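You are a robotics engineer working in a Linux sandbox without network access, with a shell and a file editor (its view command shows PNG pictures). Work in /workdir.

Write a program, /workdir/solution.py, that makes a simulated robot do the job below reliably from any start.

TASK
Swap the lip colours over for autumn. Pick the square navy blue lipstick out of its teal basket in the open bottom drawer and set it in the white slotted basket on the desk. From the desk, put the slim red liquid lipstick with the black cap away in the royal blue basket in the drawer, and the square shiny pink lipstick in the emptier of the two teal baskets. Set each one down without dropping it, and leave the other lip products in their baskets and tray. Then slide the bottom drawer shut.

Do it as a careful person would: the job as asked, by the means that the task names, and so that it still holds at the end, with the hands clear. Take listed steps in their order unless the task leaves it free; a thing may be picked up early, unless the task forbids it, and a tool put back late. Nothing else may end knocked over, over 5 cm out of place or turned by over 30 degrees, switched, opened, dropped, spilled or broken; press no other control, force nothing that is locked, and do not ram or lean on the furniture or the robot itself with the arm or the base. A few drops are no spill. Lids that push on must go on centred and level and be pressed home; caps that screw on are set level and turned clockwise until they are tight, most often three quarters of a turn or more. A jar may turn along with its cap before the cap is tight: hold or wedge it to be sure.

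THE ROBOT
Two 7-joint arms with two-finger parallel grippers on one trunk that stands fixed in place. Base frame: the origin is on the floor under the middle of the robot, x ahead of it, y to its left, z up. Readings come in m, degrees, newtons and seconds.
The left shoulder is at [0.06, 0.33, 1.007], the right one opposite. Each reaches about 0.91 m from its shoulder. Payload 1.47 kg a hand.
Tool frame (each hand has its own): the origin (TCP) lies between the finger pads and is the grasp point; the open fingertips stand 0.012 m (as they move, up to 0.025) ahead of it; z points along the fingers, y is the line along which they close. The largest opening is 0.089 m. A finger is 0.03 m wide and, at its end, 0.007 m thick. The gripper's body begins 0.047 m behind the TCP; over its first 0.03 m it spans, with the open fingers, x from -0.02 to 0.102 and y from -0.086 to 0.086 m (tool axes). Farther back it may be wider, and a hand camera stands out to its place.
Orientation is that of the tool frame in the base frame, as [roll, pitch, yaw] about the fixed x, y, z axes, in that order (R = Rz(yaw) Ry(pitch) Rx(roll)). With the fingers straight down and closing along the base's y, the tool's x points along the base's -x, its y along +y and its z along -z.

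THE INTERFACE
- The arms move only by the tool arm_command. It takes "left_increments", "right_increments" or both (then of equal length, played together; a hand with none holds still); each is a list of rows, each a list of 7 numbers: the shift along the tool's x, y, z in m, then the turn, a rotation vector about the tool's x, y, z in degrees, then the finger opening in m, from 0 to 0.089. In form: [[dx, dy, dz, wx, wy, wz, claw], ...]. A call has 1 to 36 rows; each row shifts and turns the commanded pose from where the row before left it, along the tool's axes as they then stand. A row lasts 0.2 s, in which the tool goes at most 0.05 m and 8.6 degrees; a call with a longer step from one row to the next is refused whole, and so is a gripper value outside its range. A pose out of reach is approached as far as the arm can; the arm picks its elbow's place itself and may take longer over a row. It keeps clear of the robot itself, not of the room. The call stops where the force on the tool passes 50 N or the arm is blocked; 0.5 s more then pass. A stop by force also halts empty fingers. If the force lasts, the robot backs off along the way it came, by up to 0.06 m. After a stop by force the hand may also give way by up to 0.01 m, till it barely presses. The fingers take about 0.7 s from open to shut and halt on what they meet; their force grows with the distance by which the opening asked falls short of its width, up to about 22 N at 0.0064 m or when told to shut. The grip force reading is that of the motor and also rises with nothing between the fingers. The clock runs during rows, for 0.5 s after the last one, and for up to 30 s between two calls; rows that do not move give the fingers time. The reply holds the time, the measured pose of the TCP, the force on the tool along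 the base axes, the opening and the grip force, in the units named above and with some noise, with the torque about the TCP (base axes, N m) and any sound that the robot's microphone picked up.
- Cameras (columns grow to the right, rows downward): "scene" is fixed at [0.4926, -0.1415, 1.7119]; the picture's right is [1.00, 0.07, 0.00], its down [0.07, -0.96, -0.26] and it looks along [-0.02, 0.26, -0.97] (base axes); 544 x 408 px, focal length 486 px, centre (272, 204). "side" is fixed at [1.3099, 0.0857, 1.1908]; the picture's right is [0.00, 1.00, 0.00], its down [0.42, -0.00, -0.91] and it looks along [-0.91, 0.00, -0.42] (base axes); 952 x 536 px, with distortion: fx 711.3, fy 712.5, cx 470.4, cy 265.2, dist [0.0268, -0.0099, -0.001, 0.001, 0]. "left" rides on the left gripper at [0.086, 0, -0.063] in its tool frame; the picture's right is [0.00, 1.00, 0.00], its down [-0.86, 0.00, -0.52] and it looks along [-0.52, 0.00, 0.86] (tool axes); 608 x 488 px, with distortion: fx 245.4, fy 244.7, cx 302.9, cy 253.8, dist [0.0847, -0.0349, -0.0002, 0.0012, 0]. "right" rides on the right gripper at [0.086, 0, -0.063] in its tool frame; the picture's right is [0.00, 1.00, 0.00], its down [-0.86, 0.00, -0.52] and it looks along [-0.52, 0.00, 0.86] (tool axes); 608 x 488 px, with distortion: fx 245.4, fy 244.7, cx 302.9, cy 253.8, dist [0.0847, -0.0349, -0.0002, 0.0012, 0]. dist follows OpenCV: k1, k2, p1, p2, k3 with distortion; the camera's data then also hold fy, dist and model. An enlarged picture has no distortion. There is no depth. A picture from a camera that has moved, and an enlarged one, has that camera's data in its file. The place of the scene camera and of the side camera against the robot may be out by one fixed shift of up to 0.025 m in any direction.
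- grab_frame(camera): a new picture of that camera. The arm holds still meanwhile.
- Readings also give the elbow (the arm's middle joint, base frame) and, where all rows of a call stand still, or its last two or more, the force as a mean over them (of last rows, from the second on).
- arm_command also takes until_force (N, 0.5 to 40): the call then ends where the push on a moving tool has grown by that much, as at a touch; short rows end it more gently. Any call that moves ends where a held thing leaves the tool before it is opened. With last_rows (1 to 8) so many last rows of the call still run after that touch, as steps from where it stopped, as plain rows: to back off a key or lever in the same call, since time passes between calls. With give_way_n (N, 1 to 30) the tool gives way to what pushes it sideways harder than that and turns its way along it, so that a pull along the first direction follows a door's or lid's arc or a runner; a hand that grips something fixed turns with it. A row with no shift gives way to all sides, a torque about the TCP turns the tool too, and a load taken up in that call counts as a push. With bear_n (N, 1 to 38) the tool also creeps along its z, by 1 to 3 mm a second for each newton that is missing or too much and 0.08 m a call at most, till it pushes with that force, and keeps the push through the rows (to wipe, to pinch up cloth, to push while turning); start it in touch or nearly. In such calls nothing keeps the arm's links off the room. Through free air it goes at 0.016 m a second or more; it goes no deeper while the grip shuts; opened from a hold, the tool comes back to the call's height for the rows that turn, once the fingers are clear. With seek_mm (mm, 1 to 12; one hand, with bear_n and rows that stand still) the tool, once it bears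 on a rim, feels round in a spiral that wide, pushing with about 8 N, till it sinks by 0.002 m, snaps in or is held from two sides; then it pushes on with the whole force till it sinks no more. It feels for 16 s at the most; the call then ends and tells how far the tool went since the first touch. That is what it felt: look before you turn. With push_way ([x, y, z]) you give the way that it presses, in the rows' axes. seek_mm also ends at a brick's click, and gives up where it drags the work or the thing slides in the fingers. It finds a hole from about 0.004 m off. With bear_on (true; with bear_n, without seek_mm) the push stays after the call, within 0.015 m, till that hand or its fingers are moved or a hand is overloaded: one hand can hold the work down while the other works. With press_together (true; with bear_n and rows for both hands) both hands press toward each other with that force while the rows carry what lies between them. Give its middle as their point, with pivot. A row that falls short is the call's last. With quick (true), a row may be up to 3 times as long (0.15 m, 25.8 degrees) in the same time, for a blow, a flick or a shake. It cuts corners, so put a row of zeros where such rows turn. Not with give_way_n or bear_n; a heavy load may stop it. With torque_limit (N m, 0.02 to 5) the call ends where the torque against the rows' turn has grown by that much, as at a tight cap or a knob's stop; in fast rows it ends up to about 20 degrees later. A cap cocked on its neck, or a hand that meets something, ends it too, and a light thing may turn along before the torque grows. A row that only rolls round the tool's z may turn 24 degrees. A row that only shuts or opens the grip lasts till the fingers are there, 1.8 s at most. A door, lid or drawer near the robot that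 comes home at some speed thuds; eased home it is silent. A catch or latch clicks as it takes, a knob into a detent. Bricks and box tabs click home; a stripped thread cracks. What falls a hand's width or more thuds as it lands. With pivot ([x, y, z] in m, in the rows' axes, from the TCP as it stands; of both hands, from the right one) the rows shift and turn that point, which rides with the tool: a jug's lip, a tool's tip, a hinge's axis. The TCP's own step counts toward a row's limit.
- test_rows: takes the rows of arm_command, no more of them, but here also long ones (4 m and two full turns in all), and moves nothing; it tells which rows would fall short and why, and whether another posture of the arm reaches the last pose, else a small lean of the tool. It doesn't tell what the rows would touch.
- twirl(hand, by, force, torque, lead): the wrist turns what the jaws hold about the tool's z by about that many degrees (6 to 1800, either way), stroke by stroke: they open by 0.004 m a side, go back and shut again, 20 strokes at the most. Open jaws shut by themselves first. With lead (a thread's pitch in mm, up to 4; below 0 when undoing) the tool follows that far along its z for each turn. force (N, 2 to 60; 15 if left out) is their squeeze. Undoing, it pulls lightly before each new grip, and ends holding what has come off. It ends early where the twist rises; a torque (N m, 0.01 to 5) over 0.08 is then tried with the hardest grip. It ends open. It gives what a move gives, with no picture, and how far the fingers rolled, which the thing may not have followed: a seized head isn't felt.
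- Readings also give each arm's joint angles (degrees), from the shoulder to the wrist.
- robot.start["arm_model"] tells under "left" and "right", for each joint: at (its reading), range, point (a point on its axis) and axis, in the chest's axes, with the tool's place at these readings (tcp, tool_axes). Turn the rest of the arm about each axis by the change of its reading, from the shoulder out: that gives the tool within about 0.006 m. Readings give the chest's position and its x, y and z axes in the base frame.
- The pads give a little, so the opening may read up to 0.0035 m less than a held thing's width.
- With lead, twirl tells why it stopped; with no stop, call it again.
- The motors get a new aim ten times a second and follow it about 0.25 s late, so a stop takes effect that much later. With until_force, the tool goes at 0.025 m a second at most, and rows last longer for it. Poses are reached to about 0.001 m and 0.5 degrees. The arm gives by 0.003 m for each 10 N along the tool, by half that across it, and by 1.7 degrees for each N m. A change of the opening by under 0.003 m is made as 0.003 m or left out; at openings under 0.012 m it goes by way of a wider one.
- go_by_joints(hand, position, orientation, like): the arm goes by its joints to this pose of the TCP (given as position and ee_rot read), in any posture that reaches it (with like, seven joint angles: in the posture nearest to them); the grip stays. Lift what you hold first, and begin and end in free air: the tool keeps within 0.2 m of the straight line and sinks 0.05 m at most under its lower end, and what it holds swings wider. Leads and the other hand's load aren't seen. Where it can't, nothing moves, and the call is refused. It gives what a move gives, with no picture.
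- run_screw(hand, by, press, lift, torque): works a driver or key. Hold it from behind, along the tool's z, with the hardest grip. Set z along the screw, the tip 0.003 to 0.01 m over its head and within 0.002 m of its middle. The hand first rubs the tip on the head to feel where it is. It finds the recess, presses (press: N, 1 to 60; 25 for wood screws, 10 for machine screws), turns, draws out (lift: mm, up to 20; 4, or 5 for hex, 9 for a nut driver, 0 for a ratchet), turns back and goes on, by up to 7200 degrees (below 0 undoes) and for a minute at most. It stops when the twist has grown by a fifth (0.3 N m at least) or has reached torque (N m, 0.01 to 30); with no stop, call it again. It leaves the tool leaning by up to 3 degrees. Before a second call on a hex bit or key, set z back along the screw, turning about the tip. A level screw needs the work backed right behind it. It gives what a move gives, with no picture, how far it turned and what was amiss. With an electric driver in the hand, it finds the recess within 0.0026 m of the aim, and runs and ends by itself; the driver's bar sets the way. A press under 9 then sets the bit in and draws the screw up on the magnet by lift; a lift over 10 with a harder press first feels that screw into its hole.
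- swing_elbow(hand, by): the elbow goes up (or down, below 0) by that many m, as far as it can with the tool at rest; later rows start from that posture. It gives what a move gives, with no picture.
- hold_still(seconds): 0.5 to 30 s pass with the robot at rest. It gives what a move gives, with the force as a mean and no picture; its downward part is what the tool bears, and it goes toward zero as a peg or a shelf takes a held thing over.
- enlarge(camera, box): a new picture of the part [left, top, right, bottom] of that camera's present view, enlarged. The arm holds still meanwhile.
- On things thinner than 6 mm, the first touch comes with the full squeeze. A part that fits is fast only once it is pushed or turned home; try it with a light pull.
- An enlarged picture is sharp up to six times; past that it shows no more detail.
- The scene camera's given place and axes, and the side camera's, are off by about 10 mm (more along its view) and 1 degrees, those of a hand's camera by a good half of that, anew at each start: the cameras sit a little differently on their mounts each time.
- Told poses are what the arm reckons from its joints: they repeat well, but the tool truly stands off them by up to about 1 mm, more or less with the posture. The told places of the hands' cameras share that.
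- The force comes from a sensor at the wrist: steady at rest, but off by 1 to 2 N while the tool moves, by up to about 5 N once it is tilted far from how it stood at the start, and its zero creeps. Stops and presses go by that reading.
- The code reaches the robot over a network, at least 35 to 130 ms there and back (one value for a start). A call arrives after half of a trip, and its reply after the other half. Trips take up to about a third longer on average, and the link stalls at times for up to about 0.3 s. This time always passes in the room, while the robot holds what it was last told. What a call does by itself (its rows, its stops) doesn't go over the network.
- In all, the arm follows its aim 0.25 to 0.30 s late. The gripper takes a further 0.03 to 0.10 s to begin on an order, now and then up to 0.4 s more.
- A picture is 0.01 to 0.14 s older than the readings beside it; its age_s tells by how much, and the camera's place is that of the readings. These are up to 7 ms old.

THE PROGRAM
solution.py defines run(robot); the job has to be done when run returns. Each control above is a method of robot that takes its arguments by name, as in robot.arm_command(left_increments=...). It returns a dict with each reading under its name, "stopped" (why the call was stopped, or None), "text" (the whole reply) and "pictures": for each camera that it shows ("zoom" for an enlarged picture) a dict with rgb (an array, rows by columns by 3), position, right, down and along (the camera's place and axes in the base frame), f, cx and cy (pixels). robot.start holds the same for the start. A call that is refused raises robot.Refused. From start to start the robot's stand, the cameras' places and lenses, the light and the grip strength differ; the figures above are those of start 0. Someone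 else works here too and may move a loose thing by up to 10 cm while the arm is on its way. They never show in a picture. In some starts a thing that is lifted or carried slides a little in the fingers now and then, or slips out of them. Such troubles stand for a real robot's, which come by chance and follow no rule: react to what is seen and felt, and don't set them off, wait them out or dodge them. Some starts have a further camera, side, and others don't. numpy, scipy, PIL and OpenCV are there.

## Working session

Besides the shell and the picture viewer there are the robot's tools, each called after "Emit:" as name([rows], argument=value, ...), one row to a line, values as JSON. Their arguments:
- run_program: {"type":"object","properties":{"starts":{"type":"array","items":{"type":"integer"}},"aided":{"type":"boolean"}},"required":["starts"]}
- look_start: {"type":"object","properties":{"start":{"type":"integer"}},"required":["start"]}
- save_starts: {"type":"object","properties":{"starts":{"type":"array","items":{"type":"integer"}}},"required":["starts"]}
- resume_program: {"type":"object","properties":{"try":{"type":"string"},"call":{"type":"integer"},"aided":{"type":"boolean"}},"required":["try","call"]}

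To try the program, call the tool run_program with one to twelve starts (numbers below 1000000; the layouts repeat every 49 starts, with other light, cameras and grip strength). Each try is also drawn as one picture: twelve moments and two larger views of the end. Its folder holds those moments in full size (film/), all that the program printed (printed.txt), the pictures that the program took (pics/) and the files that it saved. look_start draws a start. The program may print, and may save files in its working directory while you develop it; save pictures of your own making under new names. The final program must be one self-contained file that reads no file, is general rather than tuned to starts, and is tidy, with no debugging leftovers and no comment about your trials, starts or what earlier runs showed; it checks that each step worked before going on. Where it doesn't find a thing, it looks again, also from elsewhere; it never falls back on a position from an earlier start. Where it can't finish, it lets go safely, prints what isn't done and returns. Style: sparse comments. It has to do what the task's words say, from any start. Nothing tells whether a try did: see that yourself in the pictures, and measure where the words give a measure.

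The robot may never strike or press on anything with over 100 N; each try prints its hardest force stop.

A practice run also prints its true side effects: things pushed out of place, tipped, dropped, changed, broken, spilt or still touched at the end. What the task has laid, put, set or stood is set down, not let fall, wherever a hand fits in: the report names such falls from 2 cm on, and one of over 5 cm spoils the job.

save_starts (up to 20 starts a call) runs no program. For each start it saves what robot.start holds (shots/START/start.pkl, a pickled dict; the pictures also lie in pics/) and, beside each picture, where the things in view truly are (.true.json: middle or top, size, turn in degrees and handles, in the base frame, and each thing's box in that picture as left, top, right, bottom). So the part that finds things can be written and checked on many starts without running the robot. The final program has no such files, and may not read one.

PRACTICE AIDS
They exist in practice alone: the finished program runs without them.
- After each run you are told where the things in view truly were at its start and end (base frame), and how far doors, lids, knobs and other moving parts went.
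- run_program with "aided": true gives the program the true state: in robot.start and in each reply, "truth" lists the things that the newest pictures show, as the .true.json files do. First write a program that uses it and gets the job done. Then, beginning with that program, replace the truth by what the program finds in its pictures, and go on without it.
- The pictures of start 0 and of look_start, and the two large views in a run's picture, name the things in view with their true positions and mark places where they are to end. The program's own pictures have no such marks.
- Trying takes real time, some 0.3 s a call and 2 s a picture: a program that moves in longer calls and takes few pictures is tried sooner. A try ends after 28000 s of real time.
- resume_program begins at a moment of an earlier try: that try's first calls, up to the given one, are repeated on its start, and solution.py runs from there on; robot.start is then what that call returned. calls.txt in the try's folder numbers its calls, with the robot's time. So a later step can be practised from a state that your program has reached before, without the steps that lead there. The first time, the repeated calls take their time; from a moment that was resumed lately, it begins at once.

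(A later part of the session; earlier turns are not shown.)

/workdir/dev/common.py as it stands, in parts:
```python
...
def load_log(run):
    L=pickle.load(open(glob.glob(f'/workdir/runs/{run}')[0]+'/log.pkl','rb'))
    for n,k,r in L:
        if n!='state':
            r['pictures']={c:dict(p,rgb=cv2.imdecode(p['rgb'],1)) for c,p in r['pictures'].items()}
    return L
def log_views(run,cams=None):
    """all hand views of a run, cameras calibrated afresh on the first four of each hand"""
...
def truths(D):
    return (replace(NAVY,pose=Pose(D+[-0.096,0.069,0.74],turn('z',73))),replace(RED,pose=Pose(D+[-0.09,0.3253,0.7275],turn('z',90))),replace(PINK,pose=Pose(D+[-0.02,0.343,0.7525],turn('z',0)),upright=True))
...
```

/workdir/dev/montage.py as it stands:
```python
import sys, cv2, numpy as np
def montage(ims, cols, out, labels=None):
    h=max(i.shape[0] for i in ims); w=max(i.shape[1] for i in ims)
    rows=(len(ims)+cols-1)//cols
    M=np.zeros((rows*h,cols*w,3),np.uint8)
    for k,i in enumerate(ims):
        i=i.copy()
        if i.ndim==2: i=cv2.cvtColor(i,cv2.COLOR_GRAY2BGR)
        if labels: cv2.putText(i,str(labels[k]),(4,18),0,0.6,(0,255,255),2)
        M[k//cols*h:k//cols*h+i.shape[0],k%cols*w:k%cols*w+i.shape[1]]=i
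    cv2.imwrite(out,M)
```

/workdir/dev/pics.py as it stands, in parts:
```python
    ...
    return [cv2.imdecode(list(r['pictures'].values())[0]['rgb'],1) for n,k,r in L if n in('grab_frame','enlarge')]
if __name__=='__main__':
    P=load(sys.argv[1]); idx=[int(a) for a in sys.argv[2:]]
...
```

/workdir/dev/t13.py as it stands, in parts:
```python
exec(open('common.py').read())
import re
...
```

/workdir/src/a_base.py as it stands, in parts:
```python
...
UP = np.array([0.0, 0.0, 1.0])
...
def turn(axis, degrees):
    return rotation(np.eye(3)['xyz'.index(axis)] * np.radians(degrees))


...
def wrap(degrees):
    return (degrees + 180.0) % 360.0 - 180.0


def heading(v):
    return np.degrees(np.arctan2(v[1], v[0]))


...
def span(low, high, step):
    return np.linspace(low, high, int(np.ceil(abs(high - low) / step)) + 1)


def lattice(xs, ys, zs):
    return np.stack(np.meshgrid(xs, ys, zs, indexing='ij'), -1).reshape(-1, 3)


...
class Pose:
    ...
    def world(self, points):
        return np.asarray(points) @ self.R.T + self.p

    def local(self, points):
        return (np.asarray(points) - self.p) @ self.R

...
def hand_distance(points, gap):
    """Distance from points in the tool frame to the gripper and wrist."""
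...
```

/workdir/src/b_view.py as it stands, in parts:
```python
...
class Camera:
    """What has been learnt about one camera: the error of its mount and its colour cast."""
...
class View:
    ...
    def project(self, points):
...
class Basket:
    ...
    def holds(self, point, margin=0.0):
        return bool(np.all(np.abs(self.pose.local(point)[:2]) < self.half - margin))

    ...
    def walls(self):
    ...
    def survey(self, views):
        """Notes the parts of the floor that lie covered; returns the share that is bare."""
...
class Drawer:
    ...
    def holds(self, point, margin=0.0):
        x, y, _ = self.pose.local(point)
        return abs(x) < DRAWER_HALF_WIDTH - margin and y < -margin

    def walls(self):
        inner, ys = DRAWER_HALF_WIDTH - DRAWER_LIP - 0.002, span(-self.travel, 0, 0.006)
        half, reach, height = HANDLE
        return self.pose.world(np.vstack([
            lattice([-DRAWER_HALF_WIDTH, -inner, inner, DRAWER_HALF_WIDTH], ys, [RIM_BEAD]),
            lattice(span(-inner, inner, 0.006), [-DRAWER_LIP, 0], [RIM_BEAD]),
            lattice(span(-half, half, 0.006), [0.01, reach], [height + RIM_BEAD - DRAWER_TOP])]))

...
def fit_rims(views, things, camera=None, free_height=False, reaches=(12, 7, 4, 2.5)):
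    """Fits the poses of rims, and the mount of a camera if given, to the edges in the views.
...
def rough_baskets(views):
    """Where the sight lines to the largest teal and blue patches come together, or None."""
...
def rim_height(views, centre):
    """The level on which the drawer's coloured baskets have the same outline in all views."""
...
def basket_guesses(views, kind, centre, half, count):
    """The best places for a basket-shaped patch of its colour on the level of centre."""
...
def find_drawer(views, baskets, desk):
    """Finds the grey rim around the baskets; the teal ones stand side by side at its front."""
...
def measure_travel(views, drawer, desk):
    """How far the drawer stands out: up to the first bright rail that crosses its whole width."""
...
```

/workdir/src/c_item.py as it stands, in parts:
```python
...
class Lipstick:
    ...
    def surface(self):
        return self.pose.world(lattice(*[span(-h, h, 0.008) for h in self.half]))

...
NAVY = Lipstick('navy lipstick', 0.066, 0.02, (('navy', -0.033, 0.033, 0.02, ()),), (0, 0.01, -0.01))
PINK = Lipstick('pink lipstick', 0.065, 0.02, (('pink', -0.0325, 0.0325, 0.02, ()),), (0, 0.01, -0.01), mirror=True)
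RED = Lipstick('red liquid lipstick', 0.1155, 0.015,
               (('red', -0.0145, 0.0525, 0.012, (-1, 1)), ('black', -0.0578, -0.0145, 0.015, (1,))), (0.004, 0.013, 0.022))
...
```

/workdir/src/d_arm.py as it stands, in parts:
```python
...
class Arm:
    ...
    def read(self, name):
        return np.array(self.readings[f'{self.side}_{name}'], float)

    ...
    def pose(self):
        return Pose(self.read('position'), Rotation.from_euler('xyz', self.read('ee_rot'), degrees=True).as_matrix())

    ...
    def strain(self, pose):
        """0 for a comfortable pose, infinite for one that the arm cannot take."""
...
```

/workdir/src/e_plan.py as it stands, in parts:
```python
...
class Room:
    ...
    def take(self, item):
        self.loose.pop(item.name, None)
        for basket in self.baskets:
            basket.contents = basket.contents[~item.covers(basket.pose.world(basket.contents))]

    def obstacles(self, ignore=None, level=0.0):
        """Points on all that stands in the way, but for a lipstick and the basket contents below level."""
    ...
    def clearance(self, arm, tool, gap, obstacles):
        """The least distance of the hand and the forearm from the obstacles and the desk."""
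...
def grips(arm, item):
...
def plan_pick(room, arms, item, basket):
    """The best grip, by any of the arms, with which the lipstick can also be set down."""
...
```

Emit:
run_program(starts=[19,20,21,22], aided=true)

```text
start 19: the program ran to its end; ended at 296 s after 108 calls; force stops 0; side effects: lipstick slimgold was pushed out of place; picture: runs/011_start19/film.png
truly, at the start (base frame, m): navy-cased mocha lipstick middle [0.509, -0.098, 0.74], turned 163.0 degrees; white basket top [0.72, 0.2, 0.722], turned -90.0 degrees; red liquid lipstick middle [0.51, 0.156, 0.728], turned 180.0 degrees; blue basket top [0.543, -0.247, 0.73], turned 179.0 degrees; pink-cased rose lipstick middle [0.58, 0.16, 0.735], turned 180.0 degrees; nudes basket top [0.532, -0.083, 0.73], turned -179.0 degrees; lip drawer middle [0.6, -0.183, 0.747], slid to 0.32 (shut 0.0, open 0.32); bronzer compact lid middle [0.585, -0.38, 0.93], turned to -0.0 degrees (shut 0.0, open 125.0); bronzer compact middle [0.585, -0.38, 0.924], turned 180.0 degrees; teal-cased black mascara middle [0.525, -0.401, 0.832], turned 180.0 degrees; navy-cased mocha lipstick cap middle [0.499, -0.13, 0.74], turned 163.0 degrees; blue basket middle [0.543, -0.247, 0.756], turned 179.0 degrees; copper lip gloss middle [0.518, -0.237, 0.738], turned 177.0 degrees; hand mirror middle [0.6, -0.47, 1.026], turned -172.0 degrees; plum liquid lipstick middle [0.539, -0.237, 0.738], turned 177.0 degrees; nudes basket middle [0.532, -0.083, 0.756], turned -179.0 degrees
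truly, at the end (base frame, m): navy-cased mocha lipstick middle [0.712, 0.186, 0.732], turned 180.0 degrees; white basket top [0.72, 0.2, 0.722], turned -90.0 degrees; red liquid lipstick middle [0.521, -0.55, 0.741], turned 178.0 degrees; pink-cased rose lipstick middle [0.538, -0.45, 0.74], turned 5.0 degrees; lip drawer middle [0.6, -0.503, 0.747], slid to -0.0 (shut 0.0, open 0.32); hand mirror middle [0.6, -0.47, 1.026], turned -172.0 degrees; contour palette lid middle [0.532, -0.61, 0.93], turned to -0.0 degrees (shut 0.0, open 125.0); face drawer middle [0.6, -0.503, 0.939], slid to 0.0 (shut 0.0, open 0.32); violet-cased blue mascara middle [0.498, -0.574, 0.833], turned -179.0 degrees; comb middle [0.6, -0.62, 1.022], turned 174.0 degrees; green liquid eyeshadow middle [0.525, -0.578, 0.832], turned 177.0 degrees; gold liquid eyeshadow middle [0.555, -0.557, 0.832], turned -176.0 degrees; pearl liquid highlighter middle [0.626, -0.586, 0.931], turned 179.0 degrees; eye drawer middle [0.6, -0.503, 0.843], slid to 0.0 (shut 0.0, open 0.32); pink-cased rose lipstick cap middle [0.505, -0.446, 0.74], turned 170.0 degrees; nudes basket middle [0.532, -0.404, 0.756], turned -179.0 degrees
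truly, parts that move: lip drawer slides from 0 (shut) to 320 (open) mm: 320 at the start, -0 to 320 on the way, -0 at the end; bronzer compact lid turns from 0 (shut) to 125 (open) degrees: -0 at the start, -0 to -0 on the way, -0 at the end; contour palette lid turns from 0 (shut) to 125 (open) degrees: -0 at the start, -0 to -0 on the way, -0 at the end; face drawer slides from 0 (shut) to 320 (open) mm: 0 at the start, 0 to 0 on the way, 0 at the end; clear-capped taupe lipstick sleeve turns from 0 (shut) to 540 (open) degrees: 0 at the start, 0 to 0 on the way, 0 at the end; green eyeshadow palette lid turns from 0 (shut) to 125 (open) degrees: -0 at the start, -0 to -0 on the way, -0 at the end; eye drawer slides from 0 (shut) to 320 (open) mm: 0 at the start, 0 to 0 on the way, 0 at the end

start 20: the program ran to its end; ended at 279 s after 102 calls; force stops 0; side effects: none; picture: runs/011_start20/film.png
truly, at the start (base frame, m): navy-cased mocha lipstick middle [0.509, 0.002, 0.74], turned 163.0 degrees; white basket top [0.72, 0.3, 0.722], turned -90.0 degrees; red liquid lipstick middle [0.51, 0.256, 0.728], turned 180.0 degrees; blue basket top [0.543, -0.147, 0.73], turned 179.0 degrees; pink-cased rose lipstick middle [0.58, 0.26, 0.735], turned 180.0 degrees; nudes basket top [0.532, 0.017, 0.73], turned -179.0 degrees; lip drawer middle [0.6, -0.083, 0.747], slid to 0.32 (shut 0.0, open 0.32); copper lip gloss middle [0.518, -0.137, 0.738], turned 177.0 degrees; copper lip gloss cap middle [0.517, -0.158, 0.738], turned 177.0 degrees; blue basket middle [0.543, -0.147, 0.756], turned 179.0 degrees; navy-cased mocha lipstick cap middle [0.499, -0.03, 0.74], turned 163.0 degrees; plum liquid lipstick middle [0.539, -0.137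, 0.738], turned 177.0 degrees; plum liquid lipstick cap middle [0.538, -0.159, 0.738], turned 177.0 degrees; black-cased dark red lipstick middle [0.563, -0.125, 0.739], turned 177.0 degrees; black-cased dark red lipstick cap middle [0.56, -0.167, 0.739], turned 177.0 degrees; hand mirror middle [0.6, -0.37, 1.026], turned -172.0 degrees
truly, at the end (base frame, m): navy-cased mocha lipstick middle [0.704, 0.3, 0.732], turned -90.0 degrees; white basket top [0.721, 0.3, 0.722], turned -90.0 degrees; red liquid lipstick middle [0.55, -0.453, 0.748], turned 178.0 degrees; pink-cased rose lipstick middle [0.545, -0.295, 0.74], turned 30.0 degrees; lip drawer middle [0.6, -0.403, 0.747], slid to -0.0 (shut 0.0, open 0.32); hand mirror middle [0.6, -0.37, 1.026], turned -172.0 degrees; comb middle [0.6, -0.52, 1.022], turned 174.0 degrees; face drawer middle [0.6, -0.403, 0.939], slid to 0.0 (shut 0.0, open 0.32); violet-cased blue mascara cap middle [0.499, -0.497, 0.833], turned -179.0 degrees; green liquid eyeshadow cap middle [0.524, -0.496, 0.832], turned 177.0 degrees; gold liquid eyeshadow cap middle [0.556, -0.475, 0.832], turned -176.0 degrees; eye drawer middle [0.6, -0.403, 0.843], slid to 0.0 (shut 0.0, open 0.32); green basket middle [0.652, -0.5, 0.948], turned -179.0 degrees; copper-cased brown mascara cap middle [0.58, -0.503, 0.832], turned 178.0 degrees; copper lip gloss middle [0.518, -0.457, 0.738], turned 177.0 degrees; blue basket middle [0.543, -0.467, 0.756], turned 179.0 degrees
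truly, parts that move: lip drawer slides from 0 (shut) to 320 (open) mm: 320 at the start, -0 to 320 on the way, -0 at the end; face drawer slides from 0 (shut) to 320 (open) mm: 0 at the start, 0 to 0 on the way, 0 at the end; clear-capped taupe lipstick sleeve turns from 0 (shut) to 540 (open) degrees: 0 at the start, 0 to 0 on the way, 0 at the end; green eyeshadow palette lid turns from 0 (shut) to 125 (open) degrees: -0 at the start, -0 to -0 on the way, -0 at the end; eye drawer slides from 0 (shut) to 320 (open) mm: 0 at the start, 0 to 0 on the way, 0 at the end

start 21: the program ran to its end; ended at 322 s after 125 calls; force stops 0; side effects: none; picture: runs/011_start21/film.png
truly, at the start (base frame, m): navy-cased mocha lipstick middle [0.459, -0.098, 0.74], turned 163.0 degrees; white basket top [0.67, 0.2, 0.722], turned -90.0 degrees; red liquid lipstick middle [0.46, 0.156, 0.728], turned 180.0 degrees; blue basket top [0.493, -0.247, 0.73], turned 179.0 degrees; pink-cased rose lipstick middle [0.53, 0.16, 0.735], turned 180.0 degrees; nudes basket top [0.482, -0.082, 0.73], turned -179.0 degrees; lip drawer middle [0.55, -0.183, 0.747], slid to 0.32 (shut 0.0, open 0.32); beige concealer middle [0.46, -0.398, 0.928], turned 180.0 degrees; bronzer compact lid middle [0.535, -0.38, 0.93], turned to -0.0 degrees (shut 0.0, open 125.0); bronzer compact middle [0.535, -0.38, 0.924], turned 180.0 degrees; teal-cased black mascara middle [0.475, -0.401, 0.832], turned 180.0 degrees; nude lip liner middle [0.448, -0.415, 0.828], turned 180.0 degrees; hand mirror middle [0.55, -0.47, 1.026], turned -172.0 degrees; blue basket middle [0.493, -0.247, 0.756], turned 179.0 degrees; copper lip gloss middle [0.468, -0.237, 0.738], turned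 177.0 degrees; green eyeshadow palette lid middle [0.585, -0.38, 0.834], turned to -0.0 degrees (shut 0.0, open 125.0)
truly, at the end (base frame, m): navy-cased mocha lipstick middle [0.652, 0.2, 0.732], turned -91.0 degrees; white basket top [0.671, 0.2, 0.722], turned -90.0 degrees; red liquid lipstick middle [0.468, -0.569, 0.738], turned -2.0 degrees; pink-cased rose lipstick middle [0.474, -0.402, 0.745], turned -179.0 degrees; lip drawer middle [0.55, -0.503, 0.747], slid to 0.0 (shut 0.0, open 0.32); beige concealer middle [0.46, -0.398, 0.928], turned 180.0 degrees; hand mirror middle [0.55, -0.47, 1.026], turned -172.0 degrees; face drawer middle [0.55, -0.503, 0.939], slid to 0.0 (shut 0.0, open 0.32); comb middle [0.55, -0.62, 1.022], turned 174.0 degrees; pink-cased rose lipstick cap middle [0.474, -0.402, 0.777], turned -179.0 degrees; eye drawer middle [0.55, -0.503, 0.843], slid to 0.0 (shut 0.0, open 0.32); nudes basket middle [0.48, -0.403, 0.756], turned -180.0 degrees; bronze-cased brown lipstick cap middle [0.479, -0.343, 0.739], turned 90.0 degrees; red liquid lipstick cap middle [0.469, -0.55, 0.738], turned -2.0 degrees; copper lip gloss middle [0.452, -0.557, 0.738], turned 179.0 degrees; slim gold-cased sand lipstick middle [0.502, -0.362, 0.737], turned 87.0 degrees
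truly, parts that move: lip drawer slides from 0 (shut) to 320 (open) mm: 320 at the start, -0 to 320 on the way, 0 at the end; bronzer compact lid turns from 0 (shut) to 125 (open) degrees: -0 at the start, -0 to -0 on the way, -0 at the end; green eyeshadow palette lid turns from 0 (shut) to 125 (open) degrees: -0 at the start, -0 to -0 on the way, -0 at the end; face drawer slides from 0 (shut) to 320 (open) mm: 0 at the start, 0 to 0 on the way, 0 at the end; clear-capped taupe lipstick sleeve turns from 0 (shut) to 540 (open) degrees: 0 at the start, 0 to 0 on the way, 0 at the end; eye drawer slides from 0 (shut) to 320 (open) mm: 0 at the start, 0 to 0 on the way, 0 at the end

start 22: the program ran to its end; ended at 313 s after 122 calls; force stops 0; side effects: none; picture: runs/011_start22/film.png
truly, at the start (base frame, m): navy-cased mocha lipstick middle [0.609, -0.098, 0.74], turned 163.0 degrees; white basket top [0.82, 0.2, 0.722], turned -90.0 degrees; red liquid lipstick middle [0.61, 0.156, 0.728], turned 180.0 degrees; blue basket top [0.643, -0.247, 0.73], turned 179.0 degrees; pink-cased rose lipstick middle [0.68, 0.16, 0.735], turned 180.0 degrees; nudes basket top [0.632, -0.083, 0.73], turned -179.0 degrees; lip drawer middle [0.7, -0.183, 0.747], slid to 0.32 (shut 0.0, open 0.32); bronzer compact lid middle [0.685, -0.38, 0.93], turned to -0.0 degrees (shut 0.0, open 125.0); hand mirror middle [0.7, -0.47, 1.026], turned -172.0 degrees; copper lip gloss cap middle [0.617, -0.258, 0.738], turned 177.0 degrees; copper lip gloss middle [0.618, -0.237, 0.738], turned 177.0 degrees; blue basket middle [0.643, -0.247, 0.756], turned 179.0 degrees; plum liquid lipstick cap middle [0.638, -0.259, 0.738], turned 177.0 degrees; plum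 liquid lipstick middle [0.639, -0.237, 0.738], turned 177.0 degrees; navy-cased mocha lipstick cap middle [0.599, -0.13, 0.74], turned 163.0 degrees; black-cased dark red lipstick cap middle [0.66, -0.267, 0.739], turned 177.0 degrees
truly, at the end (base frame, m): navy-cased mocha lipstick middle [0.787, 0.201, 0.732], turned -90.0 degrees; white basket top [0.82, 0.2, 0.722], turned -90.0 degrees; red liquid lipstick middle [0.631, -0.262, 0.754], turned 8.0 degrees; blue basket top [0.643, -0.247, 0.73], turned 179.0 degrees; pink-cased rose lipstick middle [0.66, 0.061, 0.73], turned 142.0 degrees; nudes basket top [0.631, -0.082, 0.73], turned -179.0 degrees; lip drawer middle [0.7, -0.183, 0.747], slid to 0.32 (shut 0.0, open 0.32); hand mirror middle [0.7, -0.47, 1.026], turned -172.0 degrees; contour palette lid middle [0.632, -0.61, 0.93], turned to -0.0 degrees (shut 0.0, open 125.0); bronzer compact lid middle [0.685, -0.38, 0.93], turned to -0.0 degrees (shut 0.0, open 125.0); violet-cased blue mascara middle [0.598, -0.574, 0.833], turned -179.0 degrees
truly, parts that move: lip drawer slides from 0 (shut) to 320 (open) mm: 320 at the start, 320 to 320 on the way, 320 at the end; bronzer compact lid turns from 0 (shut) to 125 (open) degrees: -0 at the start, -0 to -0 on the way, -0 at the end; contour palette lid turns from 0 (shut) to 125 (open) degrees: -0 at the start, -0 to -0 on the way, -0 at the end; clear-capped taupe lipstick sleeve turns from 0 (shut) to 540 (open) degrees: 0 at the start, 0 to 0 on the way, 0 at the end
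Not done: putting the pink lipstick in the emptier teal basket, shutting the drawer (the pink lipstick could not be put in its place: there is no room to grip the pink lipstick).
```

```bash
cd /workdir && cat > dev/n.sh <<'E'
#!/bin/bash
# condensed notes
for r in "$@"; do echo "== $r"; grep -vE "FELT|touched|gripped|calibrated|TRUE (lip|white|blue|nudes)|\] basket|\] drawer|\] white" /workdir/runs/$r/notes.txt | awk '{ if ($0 ~ /TRUE/) {t=$0} else { if ($0 ~ /trouble|INJECT/ || ($0 ~ /recognise/ && t!="")) { if (t!="") print t; t=""}; print } }' | sed -e 's/ lipstick//; s/-cased [a-z]*//' | cut -c1-${W:-150} | tail -n +5; done
E
chmod +x dev/n.sh; dev/n.sh 011_start19 011_start22
```

```text
== 011_start19
[13 p6 t24] grip left cost 12.8 p (513 -96 763) lean [-15. -25.] yaw -106 ext 0.532 open 0.030 hold (9 -0 30)
[15 p7 t32] confirm L(503.7 -115.9 740.7) h72 q0.72 -> L(503.9 -115.6 740.7) h72 q0.84
[17 p8 t36] confirm L(503.9 -115.6 740.7) h72 q0.84 -> L(503.9 -115.2 740.7) h73 q0.85
[21 p8 t46] set down left cost 1.5 p (720 220 754) lean [  0. -28.] yaw -90 ext 0.585 open 0.030 hold (8 -0 29)
[21 p8 t46]    TRUE navy (515 -90 839) 161.0 90 
[21 p8 t46] INJECT slip navy (2, 0.55)
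[22 p8 t52]    stopped: the held thing left the tool (injected)
[22 p8 t52]    TRUE pink (563 186 733) -105.0 75 
[22 p8 t52] trouble the navy slipped out of the fingers
[26 p10 t59] recognise navy 21 ['L(615.6 117.4 730.7) h93 q0.63', 'L(615.6 117.2 730.7) h93 q0.63', 'U(611.9 113.9 753.7) h-44 q0.16', 'U(612.1 117.5 
[26 p10 t59] recognise red liquid 8 ['L(509.8 137.1 728.2) h90 q0.68', 'L(509.8 137.1 728.2) h90 q0.67', 'L(509.3 175.8 728.2) h-89 q0.68', 'L(509.3 1
[26 p10 t59] recognise pink 35 ['U(562.8 184.1 753.2) h-14 q0.53', 'L(873.8 298.5 730.7) h-176 q0.51', 'U(559.2 182.4 753.2) h24 q0.44', 'U(852.3 289.
[26 p10 t59] grip left cost 1.4 p (616 104 747) lean [-1. 10.] yaw 93 ext 0.544 open 0.044 hold (10 -0 19)
[28 p11 t70] confirm L(615.6 117.4 730.7) h93 q0.63 -> L(615.7 114.1 730.7) h95 q0.78
[30 p12 t75] confirm L(615.7 114.1 730.7) h95 q0.78 -> L(616 111.9 730.7) h96 q0.83
[34 p12 t84] set down left cost 0.8 p (711 186 749) lean [-0. 10.] yaw 90 ext 0.602 open 0.030 hold (11 -0 19)
[42 p14 t102] confirm L(711.7 200.4 733.3) h90 q0.63 -> L(712.6 200.5 732.8) h90 q0.78
[42 p14 t102] grip right cost 6.4 p (510 138 748) lean [-0. 10.] yaw -90 ext 0.544 open 0.039 hold (4 0 19)
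[54 p19 t138] confirm L(509.8 137.1 728.2) h90 q0.68 -> L(509.3 144.2 728.2) h90 q0.84
[56 p20 t143] confirm L(509.3 144.2 728.2) h90 q0.84 -> L(509.4 138.3 728.2) h90 q0.56
[38 p13 t96]    TRUE navy (712 186 732) 180.0 90 
[59 p20 t150] INJECT slip red liquid (1, 0.54)
[60 p20 t153]    stopped: the held thing left the tool (injected)
[60 p20 t153]    TRUE pink (570 184 730) -103.0 90 
[60 p20 t153] trouble the red liquid slipped out of the fingers
[65 p22 t164] recognise red liquid 6 ['L(508.3 138.5 728.2) h98 q0.63', 'L(508.3 138.5 728.2) h98 q0.63', 'L(503.9 175.8 728.2) h-84 q0.63', 'L(503.4 
[65 p22 t164] recognise pink 29 ['L(551.8 188 730.7) h167 q0.66', 'L(867.8 298.6 730.7) h176 q0.56', 'U(550.8 186.7 753.2) h-7 q0.40', 'U(550.8 186.7 
[65 p22 t164] grip right cost 2.3 p (507 146 748) lean [  1. -10.] yaw 98 ext 0.605 open 0.039 hold (-4 0 21)
[67 p23 t172] confirm L(508.3 138.5 728.2) h98 q0.63 -> L(507.2 141.1 728.2) h97 q0.90
[69 p24 t177] confirm L(507.2 141.1 728.2) h97 q0.90 -> L(506.4 144.5 728.2) h97 q0.87
[73 p24 t186] set down right cost 2.0 p (533 -239 775) lean [  8. -10.] yaw 88 ext 0.384 open 0.025 hold (-4 0 20)
[81 p26 t205] confirm L(535.8 -246.6 754.5) h89 q0.63 -> L(520.6 -237.1 754.5) h86 q0.87
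[81 p26 t205] grip right cost 2.1 p (551 186 749) lean [2. 7.] yaw -13 ext 0.611 open 0.044 hold (0 0 18)
[83 p27 t214] confirm L(551.8 188 730.7) h167 q0.66 -> L(552 188.7 730.7) h166 q0.88
[85 p28 t219] confirm L(552 188.7 730.7) h166 q0.88 -> L(552.5 188.6 730.7) h166 q0.73
[89 p28 t230] set down right cost 2.1 p (527 -100 757) lean [-7. -4.] yaw -59 ext 0.479 open 0.030 hold (0 0 17)
[89 p28 t230]    TRUE pink (569 183 844) -104.0 90 
[89 p28 t230] INJECT slip pink (2, 0.85)
[90 p28 t236]    stopped: the held thing left the tool (injected)
[90 p28 t236]     heard thud
[90 p28 t236]    TRUE pink (538 -130 740) 166.0 90 
[90 p28 t236] trouble the pink slipped out of the fingers
[98 p32 t250] recognise pink 105 ['L(520.8 -128.4 737.5) h175 q0.97', 'L(520.8 -128.4 737.5) h175 q0.97', 'L(520.8 -128.3 737.6) h175 q0.97', 'L(520.8
[98 p32 t250] push right cost 3.1 p (507 26 771) lean [ 12. -42.] yaw 90 ext 0.588 open 0.000
[108 p32 t296] end; cpu 40
== 011_start22
[17 p8 t31] grip left cost 11.9 p (613 -94 763) lean [-15. -25.] yaw -106 ext 0.618 open 0.030 hold (9 0 30)
[19 p9 t38] confirm L(603.8 -114.5 740.4) h72 q0.73 -> L(604 -114.3 740.4) h73 q0.88
[21 p10 t42] confirm L(604 -114.3 740.4) h73 q0.88 -> L(603.4 -113.5 740.4) h74 q0.87
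[25 p10 t52] set down left cost 1.2 p (799 201 753) lean [28.  0.] yaw 0 ext 0.573 open 0.030 hold (8 0 28)
[25 p10 t52]    TRUE navy (614 -90 840) 163.0 90 
[25 p10 t52] INJECT slip navy (2, 0.72)
[26 p10 t58]    stopped: the held thing left the tool (injected)
[26 p10 t58]     heard thud
[26 p10 t58]    TRUE navy (719 105 730) -118.0 90 
[26 p10 t58] trouble the navy slipped out of the fingers
[30 p12 t64] recognise navy 17 ['L(734.3 98.5 730.4) h154 q0.70', 'L(734.2 98.5 730.4) h154 q0.70', 'U(719.9 105.8 753.4) h84 q0.46', 'U(734 100.3 753
[30 p12 t64] recognise red liquid 8 ['L(609.3 139 727.9) h90 q0.72', 'L(609.3 139 727.9) h90 q0.72', 'L(609.2 180.8 727.9) h-89 q0.74', 'L(609.2 180.7
[30 p12 t64] recognise pink 70 ['U(952 295.2 752.9) h-1 q0.55', 'U(952 295.2 752.9) h89 q0.55', 'U(952 295.3 752.9) h-1 q0.55', 'U(679.7 160.4 752.9) 
[30 p12 t64] grip left cost 3.2 p (721 102 750) lean [12.  2.] yaw -26 ext 0.580 open 0.044 hold (10 0 22)
[32 p13 t71] confirm L(734.3 98.5 730.4) h154 q0.70 -> L(731.9 99.8 730.4) h151 q0.77
[34 p14 t76] confirm L(731.9 99.8 730.4) h151 q0.77 -> L(731.1 100.5 730.4) h151 q0.81
[38 p14 t85] set down left cost 1.9 p (787 201 752) lean [10.  0.] yaw 0 ext 0.622 open 0.030 hold (10 0 22)
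[46 p16 t102] confirm L(801.8 201.1 730.4) h180 q0.70 -> L(801.4 201.3 730.4) h-180 q0.78
[46 p16 t102] grip right cost 6.7 p (609 140 748) lean [ 0. 10.] yaw -90 ext 0.620 open 0.039 hold (4 -0 19)
[57 p21 t131] confirm L(609.3 139 727.9) h90 q0.72 -> L(608.6 139.7 727.9) h90 q0.83
[59 p22 t136] confirm L(608.6 139.7 727.9) h90 q0.83 -> L(608.8 139 727.9) h90 q0.63
[42 p15 t97]    TRUE navy (789 200 732) -90.0 90 
[62 p22 t143] INJECT slip red liquid (1, 0.62)
[63 p22 t146]    stopped: the held thing left the tool (injected)
[63 p22 t146] trouble the red liquid slipped out of the fingers
[68 p24 t156] recognise red liquid 6 ['L(608.8 140.3 727.9) h89 q0.81', 'L(608.8 140.3 727.9) h89 q0.81', 'L(609.1 178 727.9) h-90 q0.81', 'L(609.1 17
[68 p24 t156] recognise pink 41 ['U(679 159.9 752.9) h6 q0.71', 'U(679 159.9 752.9) h6 q0.71', 'U(679 159.9 752.9) h6 q0.71', 'U(679 160 752.9) h6 q0.
[68 p24 t156] grip right cost 5.5 p (609 141 748) lean [ 0. 10.] yaw -91 ext 0.620 open 0.039 hold (4 0 19)
[70 p25 t170] confirm L(608.8 140.3 727.9) h89 q0.81 -> L(608.6 142.2 727.9) h90 q0.83
[72 p26 t174] confirm L(608.6 142.2 727.9) h90 q0.83 -> L(609 140.8 727.9) h90 q0.64
[76 p26 t184] set down right cost 3.5 p (625 -245 776) lean [ 9. -9.] yaw 97 ext 0.464 open 0.025 hold (3 0 20)
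[84 p28 t203] confirm L(628.3 -246.2 754.9) h-83 q0.81 -> L(631.7 -255.2 739.2) h-83 q0.96
[84 p28 t203] grip left cost 2.1 p (679 161 765) lean [  1. -10.] yaw -84 ext 0.551 open 0.044 hold (-1 0 12)
[87 p29 t214] confirm U(679 159.9 752.9) h6 q0.71 -> U(679.9 160.5 752.9) h0 q0.73
[89 p30 t218] confirm U(679.9 160.5 752.9) h0 q0.73 -> U(680.4 159.9 752.9) h-1 q0.82
[92 p30 t226] set down left cost 0.5 p (632 -82 776) lean [  0. -10.] yaw -89 ext 0.604 open 0.030 hold (-2 0 13)
[92 p30 t226]    TRUE pink (679 163 828) -180.0 0 
[92 p30 t226] INJECT slip pink (2, 0.38)
[93 p30 t230]    stopped: the held thing left the tool (injected)
[93 p30 t230]     heard thud
[93 p30 t230]    TRUE pink (660 61 730) 142.0 90 
[93 p30 t230] trouble the pink slipped out of the fingers
[97 p32 t237] recognise pink 29 ['L(648.6 47.9 730.4) h52 q0.80', 'L(648.6 47.9 730.4) h52 q0.80', 'U(646.2 44.3 752.9) h39 q0.30', 'U(646.3 44.3 752.
[97 p32 t237] trouble there is no room to grip the pink
[101 p34 t248] recognise pink 30 ['L(648.7 47.9 730.4) h52 q0.80', 'L(648.7 47.9 730.4) h52 q0.80', 'U(643.7 41.1 752.9) h36 q0.32', 'U(654.2 46.4 752
[101 p34 t248] trouble there is no room to grip the pink
[105 p36 t260] recognise pink 36 ['L(648.7 47.7 730.4) h52 q0.80', 'L(648.7 47.8 730.4) h52 q0.80', 'L(984.2 302.5 730.4) h172 q0.55', 'U(637.2 36.2 7
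[105 p36 t260] trouble there is no room to grip the pink
[109 p38 t271] recognise pink 29 ['L(648.6 47.9 730.4) h52 q0.79', 'L(648.6 47.9 730.4) h52 q0.79', 'U(637.5 36.5 752.9) h11 q0.36', 'U(643.3 40.8 752
[109 p38 t271] trouble there is no room to grip the pink
[113 p40 t282] recognise pink 36 ['L(648.5 47.8 730.4) h53 q0.82', 'L(648.6 47.8 730.4) h53 q0.82', 'U(644 42 752.9) h37 q0.32', 'U(644.1 42 752.9) h3
[113 p40 t282] trouble there is no room to grip the pink
[117 p42 t294] recognise pink 29 ['L(648.5 47.6 730.4) h53 q0.80', 'L(648.5 47.7 730.4) h53 q0.80', 'U(637.1 35.8 752.9) h7 q0.37', 'U(636.9 35.9 752.
[117 p42 t294] trouble there is no room to grip the pink
[121 p44 t305] recognise pink 36 ['L(648.7 47.8 730.4) h52 q0.80', 'L(648.6 47.8 730.4) h52 q0.80', 'U(632.8 32.9 752.9) h12 q0.38', 'U(643.8 40.8 752
[121 p44 t305] trouble there is no room to grip the pink
[122 p44 t313] end; cpu 64
```

```bash
cd /workdir/dev && cat > mc.py <<'E'
exec(open('common.py').read())
def setup(run):
    V,room,D=log_views(run); L=load_log(run)
    for b in room.baskets: b.survey(V[:4])
    room.baskets.append(Basket('white',Pose(D+[0.12,0.383,0.7755],turn('z',90))))
    arms=[Arm(None,s,dict(L[0][2])) for s in ('left','right')]; arms[1].parked=True
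    return V,room,D,arms
if __name__=='__main__':
  rng=np.random.default_rng(1); mode=sys.argv[1]; N=int(sys.argv[2])
  for run in sys.argv[3:]:
    V,room,D,arms=setup(run); navy,red,pink=truths(D); room.take(navy)
    teal,_,blue,white=room.baskets
    res=[]
    tree=cKDTree(np.vstack([room.drawer.walls(),room.drawer.pose.world(lattice(span(-.146,.146,.005),[-.014],span(-0.07,0,0.005)))]+[b.walls() for b in room.baskets]+[b.pose.world(b.contents)-UP*0.008 for b in room.baskets]))
    while len(res)<N:
        item,goal=[(NAVY,white),(RED,blue),(PINK,teal)][len(res)%3]
        if mode=='desk': p=D+[rng.uniform(-0.14,0.1),rng.uniform(0.19,0.4),0.72+item.width/2]
        else:
            if item is PINK: item,goal=NAVY,white
            p=np.r_[teal.pose.world([rng.uniform(-.05,.05),rng.uniform(-.07,.07),0])[:2],teal.floor+item.width/2]
        it=replace(item,pose=Pose(p,turn('z',rng.uniform(0,360))))
        if tree.query(it.surface())[0].min()<0.003 or white.holds(p) or (mode=='desk')==room.drawer.holds(p): continue
        if mode!='desk' and not all(teal.holds(q,0.012) for q in it.surface()): continue
        room.loose={it.name:it}; t=time.time()
        g=plan_pick(room,arms,it,goal); how='direct'
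        if g is None: g=plan_pick(room,arms,it,None); how='relay' if g else 'NONE'
        res.append(how)
        if how!='direct': print('  ',it.name[:4],((p-D)*1000).round(),round(heading(it.pose.R[:,0])),how,g and round(g.cost,1),round(time.time()-t,1),'s')
    print(run,{k:res.count(k) for k in set(res)},flush=True)
E
(timeout 550 python mc.py desk 30 009_start8 009_start10 > /tmp/a.txt &  timeout 550 python mc.py teal 24 009_start9 009_start10 > /tmp/b.txt; wait); cat /tmp/a.txt /tmp/b.txt
```

```text
   red  [ 88. 255. 727.] 152 relay 2.4 3.5 s
   pink [-74. 224. 730.] -11 NONE None 3.2 s
   navy [ 46. 319. 730.] -30 NONE None 2.1 s
   red  [ 33. 365. 727.] 101 NONE None 1.3 s
   navy [ 91. 222. 730.] 174 NONE None 2.1 s
   pink [ 26. 228. 730.] 143 NONE None 2.7 s
   pink [ 27. 217. 730.] 135 NONE None 2.8 s
009_start8 {'relay': 1, 'NONE': 6, 'direct': 23}
   red  [-65. 256. 727.] -152 relay 3.1 3.5 s
   pink [ 42. 315. 730.] -30 NONE None 2.2 s
   red  [-23. 235. 727.] 48 relay 7.1 1.7 s
   red  [-48. 296. 727.] 6 relay 0.5 5.5 s
   red  [100. 245. 727.] -54 relay 6.2 1.1 s
   red  [ -3. 223. 727.] -17 NONE None 1.2 s
009_start10 {'relay': 4, 'NONE': 2, 'direct': 24}
   navy [-66. 102. 740.] -89 NONE None 4.7 s
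   red  [-69.  97. 738.] -46 relay 7.1 3.4 s
   navy [-74. 114. 740.] 180 NONE None 3.9 s
   navy [-76. 127. 740.] 119 NONE None 3.9 s
   navy [-57. 111. 740.] -63 NONE None 4.2 s
   red  [-69.  92. 738.] -47 relay 7.6 3.5 s
   navy [-67.  81. 740.] -85 NONE None 4.3 s
   navy [-57.  99. 740.] 60 NONE None 4.3 s
   red  [-61.  99. 738.] -91 NONE None 2.6 s
   navy [-39. 101. 740.] -92 NONE None 5.0 s
   red  [-94. 100. 738.] 102 relay 18.1 2.6 s
   navy [-49. 121. 740.] 67 NONE None 4.5 s
   red  [-72. 103. 738.] -88 relay 13.5 6.0 s
009_start9 {'direct': 11, 'NONE': 9, 'relay': 4}
   navy [-50.  90. 740.] 68 NONE None 3.9 s
   red  [-44. 104. 738.] 90 NONE None 2.1 s
   navy [-52.  90. 740.] 65 relay 18.4 5.3 s
   navy [-45.  93. 740.] -109 NONE None 3.9 s
009_start10 {'direct': 20, 'NONE': 3, 'relay': 1}
```

```bash
cd /workdir/dev && cat > t14.py <<'E'
__name__='x'
exec(open('mc.py').read())
ims=[]
for run in ['009_start8','009_start9','009_start10','008_start5','009_start13','009_start15','010_start9150','010_start731']:
    V,room,D,arms=setup(run); v=V[1]
    im=v.rgb.astype(np.uint8).copy(); im=cv2.resize(im,None,fx=2,fy=2)
    b=room.baskets[0]
    for p in v.project(b.pose.world(b.contents)-UP*0.006): cv2.circle(im,tuple((p*2).round().astype(int)),2,(255,0,255),-1)
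    c=(v.project(b.pose.p-UP*0.03)*2).astype(int); x0=max(c[0]-220,0); y0=max(c[1]-220,0)
    ims.append(cv2.resize(im[y0:y0+440,x0:x0+440],(440,440)))
montage(ims,4,'m1.png',list(range(8)))
E
python t14.py; cat montage.py
```

```text
import sys, cv2, numpy as np
def montage(ims, cols, out, labels=None):
    h=max(i.shape[0] for i in ims); w=max(i.shape[1] for i in ims)
    rows=(len(ims)+cols-1)//cols
    M=np.zeros((rows*h,cols*w,3),np.uint8)
    for k,i in enumerate(ims):
        i=i.copy()
        if i.ndim==2: i=cv2.cvtColor(i,cv2.COLOR_GRAY2BGR)
        if labels: cv2.putText(i,str(labels[k]),(4,18),0,0.6,(0,255,255),2)
        M[k//cols*h:k//cols*h+i.shape[0],k%cols*w:k%cols*w+i.shape[1]]=i
    cv2.imwrite(out,M)
```

View /workdir/dev/m1.png

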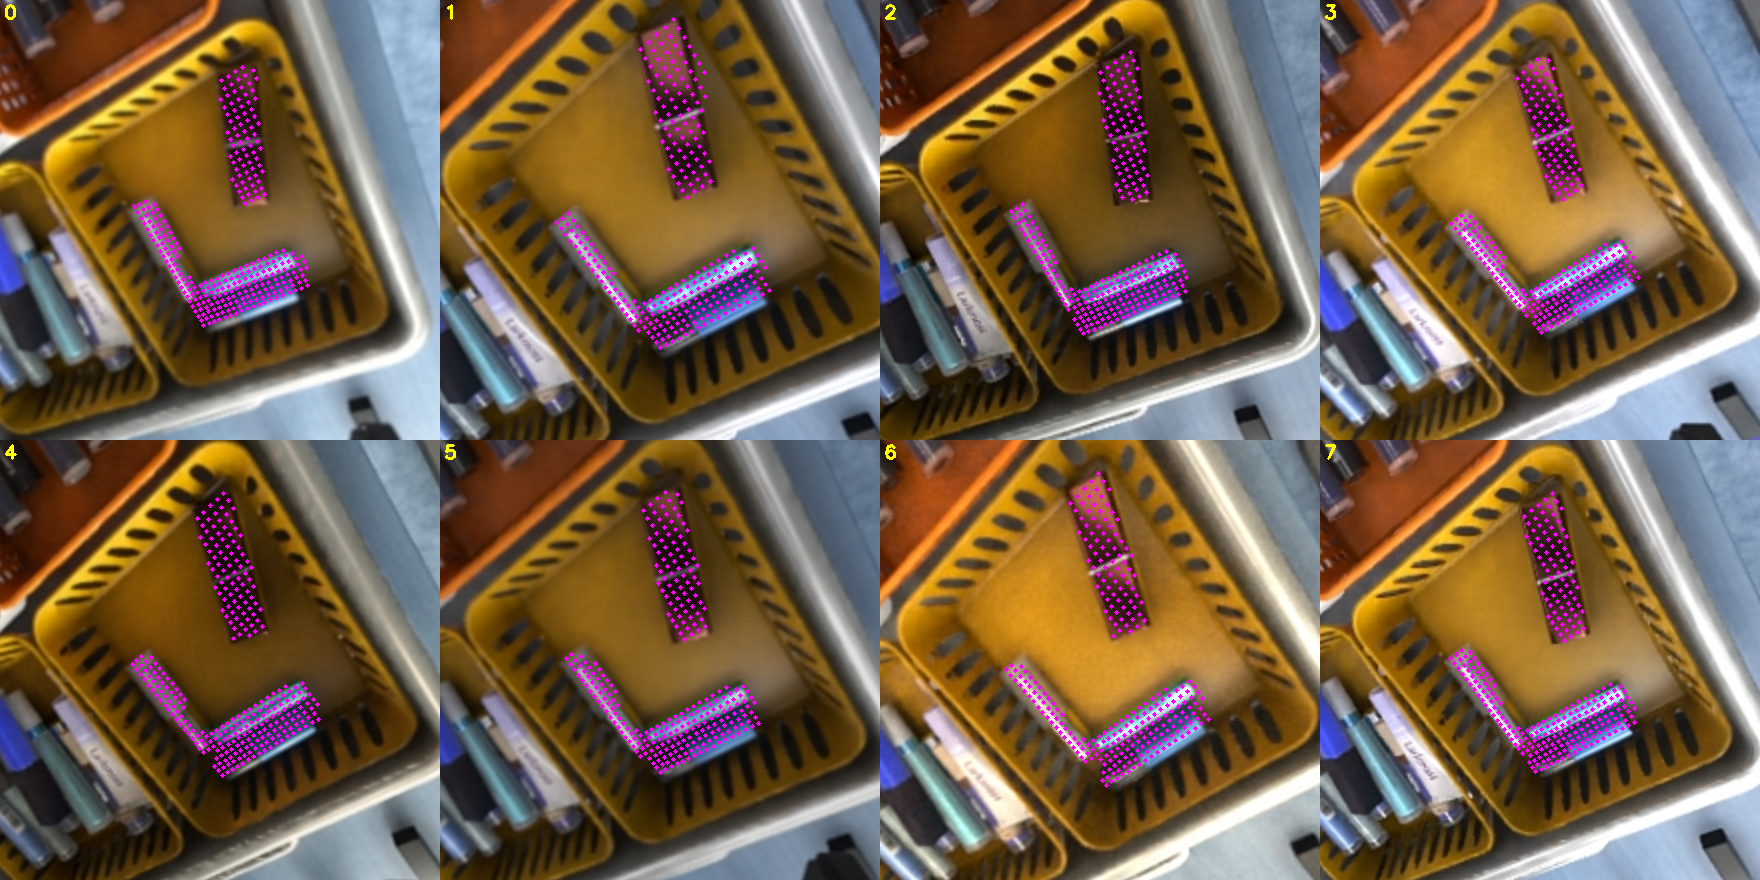

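```bash
cd /workdir/dev && cat > t15.py <<'E'
__name__='x'
exec(open('mc.py').read())
V,room,D,arms=setup('009_start9'); navy,red,pink=truths(D); room.take(navy)
b=room.baskets[0]; c=(b.pose.world(b.contents)-D)*1000; print(len(c)); 
G=np.zeros((40,32),int)
for x,y,z in c: G[int((y-20)/4),int((x+130)/4)]=1
for r in G[::-2]: print(''.join('#' if k else '.' for k in r))
it=replace(NAVY,pose=Pose(D+[-0.066,0.102,0.74],turn('z',-89))); room.loose={it.name:it}
ob=room.obstacles(it,it.bottom)
for g in sorted(grips(arms[0],it),key=lambda g:g.cost)[:8]:
    pts=g.tool.local(ob); d=hand_distance(pts,g.opening); k=d.argmin()
    print(round(g.cost,2),arms[0].strain(g.tool),round(room.clearance(arms[0],g.tool,g.opening,ob),4),((ob[k]-D)*1000).round(),(pts[k]*1000).round())
E
python t15.py
```

```text
187
................................
................................
..........################......
..........################......
.........##################.....
.........##################.....
.........................##.....
.........................##.....
........................###.....
........................###.....
.........................##.....
.........................###....
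.........................###....
.........................###....
................................
................................
................................
................................
................................
................................
0.0 0.0 -0.0046 [-30.  92. 779.] [ 10. -36. -24.]
0.0 0.8602236657979088 -0.0046 [-30.  92. 779.] [-10.  36. -24.]
0.25 0.0 -0.0049 [-130.  102.  795.] [ -1.  57. -45.]
0.25 0.0 -0.0041 [-29. 112. 779.] [-10. -32. -25.]
0.25 0.8559403436362313 -0.0041 [-29. 112. 779.] [ 10.  32. -25.]
0.25 0.8645294356316786 -0.0049 [-130.  102.  795.] [  1. -57. -45.]
0.3 0.0 -0.005 [-30.  83. 779.] [ 10. -36. -24.]
0.3 0.0 -0.0045 [-29. 124. 784.] [-12. -37. -29.]
```

```bash
cd /workdir/dev && cat > t16.py <<'E'
exec(open('common.py').read())
import itertools
def first_views(run):
    L=load_log(run); rd={}; cams={'left':Camera(),'right':Camera()}; V={'left':[],'right':[]}
    for n,k,r in L:
        if n=='grab_frame' and k['camera'] in cams:
            a=Arm(None,k['camera'],rd); V[a.side].append(View(r['pictures'][a.side],cams[a.side],a.pose,a.gap))
        elif n!='state': rd.update(r)
    return L,{h:v[:4] for h,v in V.items() if len(v)>=4 and v[0].gap>0.08}
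if __name__=='__main__':
  for f in sorted(glob.glob('/workdir/runs/'+sys.argv[1])):
    run=os.path.basename(f); L,VV=first_views(run)
    t,b=rough_baskets([View(p,Camera()) for p in L[0][2]['pictures'].values()])
    for h,W in VV.items():
        c=t.copy(); c[2]=rim_height(W,c)
        B=basket_guesses(W,'teal',c,0.27,2)+basket_guesses(W,'blue',c,0.27,1)
        B.sort(key=lambda b:(b.kind!='teal',b.pose.p[0])); G=[(b.pose.p.copy(),heading(b.pose.R[:,0])) for b in B]
        sh=fit_rims(W,B,W[0].camera,True,(16,10,5,3,2.5)); desk=B[0].floor-0.01
        dr=find_drawer(W,B,desk); tr=dr and measure_travel(W,dr,desk)
        D=np.array(min([(0.6,-0.083),(0.55,-0.183),(0.7,-0.183),(0.6,-0.183),(0.55,-0.233)],key=lambda d:np.hypot(*(B[2].pose.p[:2]-[-.057,-.064]-d)))+(0,))
        print(run[4:],h[0],'z %.0f'%(c[2]*1e3),' '.join(f'{((p-D)[:2]*1e3).round()}{wrap(2*a)/2:.0f}' for p,a in G),np.round(sh*100),'desk %.1f'%(desk*1e3),dr and ((dr.pose.p-D)[:2]*1e3).round(),tr and round(tr*1e3),flush=True)
E
(python t16.py '00[89]*' > /tmp/a.txt & python t16.py '01[01]*' > /tmp/b.txt; wait); cat /tmp/a.txt /tmp/b.txt
```

```text
start2 l z 770 [-73. 108.]0 [ 83. 105.]0 [-55. -69.]-4 [100. 100. 100.] desk 719.4 [  5. 197.] 319
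start2 r z 785 [-67.  96.]0 [62. 96.]-4 [-55. -60.]0 [ 97. 100.  99.] desk 720.4 [  2. 194.] 318
start3 l z 780 [-64.  99.]0 [68. 96.]-4 [-52. -66.]0 [100.  99.  99.] desk 719.9 [  0. 197.] 319
start4 l z 790 [-69. 102.]0 [57. 99.]-4 [-60. -57.]0 [100. 100. 100.] desk 720.7 [  4. 196.] 319
start5 l z 770 [-69. 102.]0 [78. 96.]0 [-54. -69.]0 [100. 100. 100.] desk 720.3 [  0. 197.] 319
start6 l z 795 [-66. 101.]4 [ 63. 101.]-4 [-54. -61.]0 [100. 100. 100.] desk 720.3 [  3. 196.] 311
start7 l z 785 [-70. 100.]0 [59. 97.]-4 [-58. -59.]0 [ 99. 100.  97.] desk 720.0 [  4. 196.] 319
start10 l z 790 [-69. 100.]4 [ 54. 100.]-4 [-57. -56.]0 [100. 100.  98.] desk 720.1 [ -1. 196.] 319
start10 r z 810 [-60. 103.]4 [ 60. 103.]-4 [-54. -44.]-4 [92. 99. 96.] desk 719.9 [ -2. 197.] 317
start12 l z 790 [-67. 100.]0 [65. 97.]-4 [-55. -65.]0 [100. 100.  98.] desk 720.9 [  4. 197.] 320
start13 l z 785 [-70. 100.]0 [62. 97.]-4 [-58. -65.]0 [ 99. 100. 100.] desk 720.8 [ -0. 195.] 319
start13 r z 780 [-70.  97.]4 [59. 94.]-4 [-58. -62.]0 [ 97. 100. 100.] desk 719.5 [  2. 195.] 318
start14 l z 785 [-67. 101.]0 [71. 98.]0 [-55. -67.]0 [ 99. 100. 100.] desk 719.9 [ -1. 196.] 312
start15 l z 775 [-75. 101.]0 [69. 98.]0 [-57. -70.]0 [100. 100. 100.] desk 720.5 [ -1. 196.] 319
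start16 l z 755 [-71. 111.]0 [82. 96.]0 [-56. -66.]0 [ 99. 100.  98.] desk 720.6 [ -1. 195.] 318
start17 l z 790 [-67.  99.]0 [71. 93.]-4 [-58. -69.]-4 [ 99. 100.  98.] desk 720.3 [ -1. 196.] 320
start17 r z 790 [-67.  99.]0 [71. 96.]-4 [-52. -60.]0 [ 96. 100.  97.] desk 720.0 [  2. 195.] 318
start18 l z 770 [-77. 105.]0 [ 76. 102.]0 [-62. -72.]0 [100. 100. 100.] desk 720.7 [  4. 195.] 311
start8 l z 790 [-61.  99.]4 [65. 96.]-4 [-52. -63.]0 [100. 100.  99.] desk 719.7 [ -1. 197.] 319
start9 l z 775 [-80. 112.]0 [ 64. 124.]88 [ -74. -104.]88 [100.  57.  60.] desk 720.1 [  5. 196.] 312
start9 r z 780 [-74. 100.]0 [61. 97.]-4 [-59. -62.]0 [100. 100. 100.] desk 720.2 [  2. 195.] 318
start20417 l z 760 [-72. 107.]0 [ 81. 104.]0 [-54. -73.]0 [100. 100. 100.] desk 720.7 [ -1. 196.] 311
start305522 l z 775 [-72. 101.]0 [75. 98.]0 [-57. -73.]0 [100. 100. 100.] desk 721.8 [  4. 194.] 319
start640128 l z 785 [-77. 107.]0 [ 61. 104.]-4 [-62. -58.]0 [100. 100. 100.] desk 719.8 [  4. 197.] 319
start731 l z 785 [-73. 102.]0 [62. 96.]-4 [-58. -66.]0 [100. 100. 100.] desk 719.8 [ -1. 195.] 319
start88003 l z 790 [-73. 101.]0 [ 56. 101.]-4 [-61. -61.]0 [100. 100. 100.] desk 719.7 [  3. 196.] 319
start9150 l z 775 [-75. 105.]0 [ 81. 102.]0 [-60. -75.]0 [100.  99.  88.] desk 721.0 [  2. 196.] 319
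start9150 r z 775 [-75. 102.]0 [63. 96.]-4 [-63. -60.]0 [100. 100.  97.] desk 720.4 [ -1. 194.] 316
start19 l z 785 [-63.  99.]4 [69. 96.]-4 [-51. -69.]0 [100. 100.  99.] desk 720.7 [  4. 196.] 319
start19 r z 785 [-66.  99.]4 [57. 96.]-4 [-54. -54.]0 [100. 100.  99.] desk 719.9 [  1. 195.] 318
start20 l z 795 [-69.  99.]0 [60. 99.]-4 [-54. -57.]0 [100. 100.  98.] desk 720.3 [ -1. 197.] 319
start21 l z 785 [-67. 101.]0 [65. 98.]-4 [-55. -67.]0 [100. 100.  99.] desk 720.1 [  4. 197.] 319
start21 r z 785 [-70. 101.]0 [65. 98.]-4 [-55. -61.]0 [ 99. 100. 100.] desk 720.1 [  2. 195.] 318
start22 l z 790 [-67.  96.]0 [53. 99.]-4 [-58. -48.]0 [100. 100.  97.] desk 720.4 [  3. 197.] 319
start22 r z 785 [-67. 102.]4 [59. 96.]-4 [-58. -51.]0 [ 99. 100.  98.] desk 720.4 [ -2. 195.] 317
```

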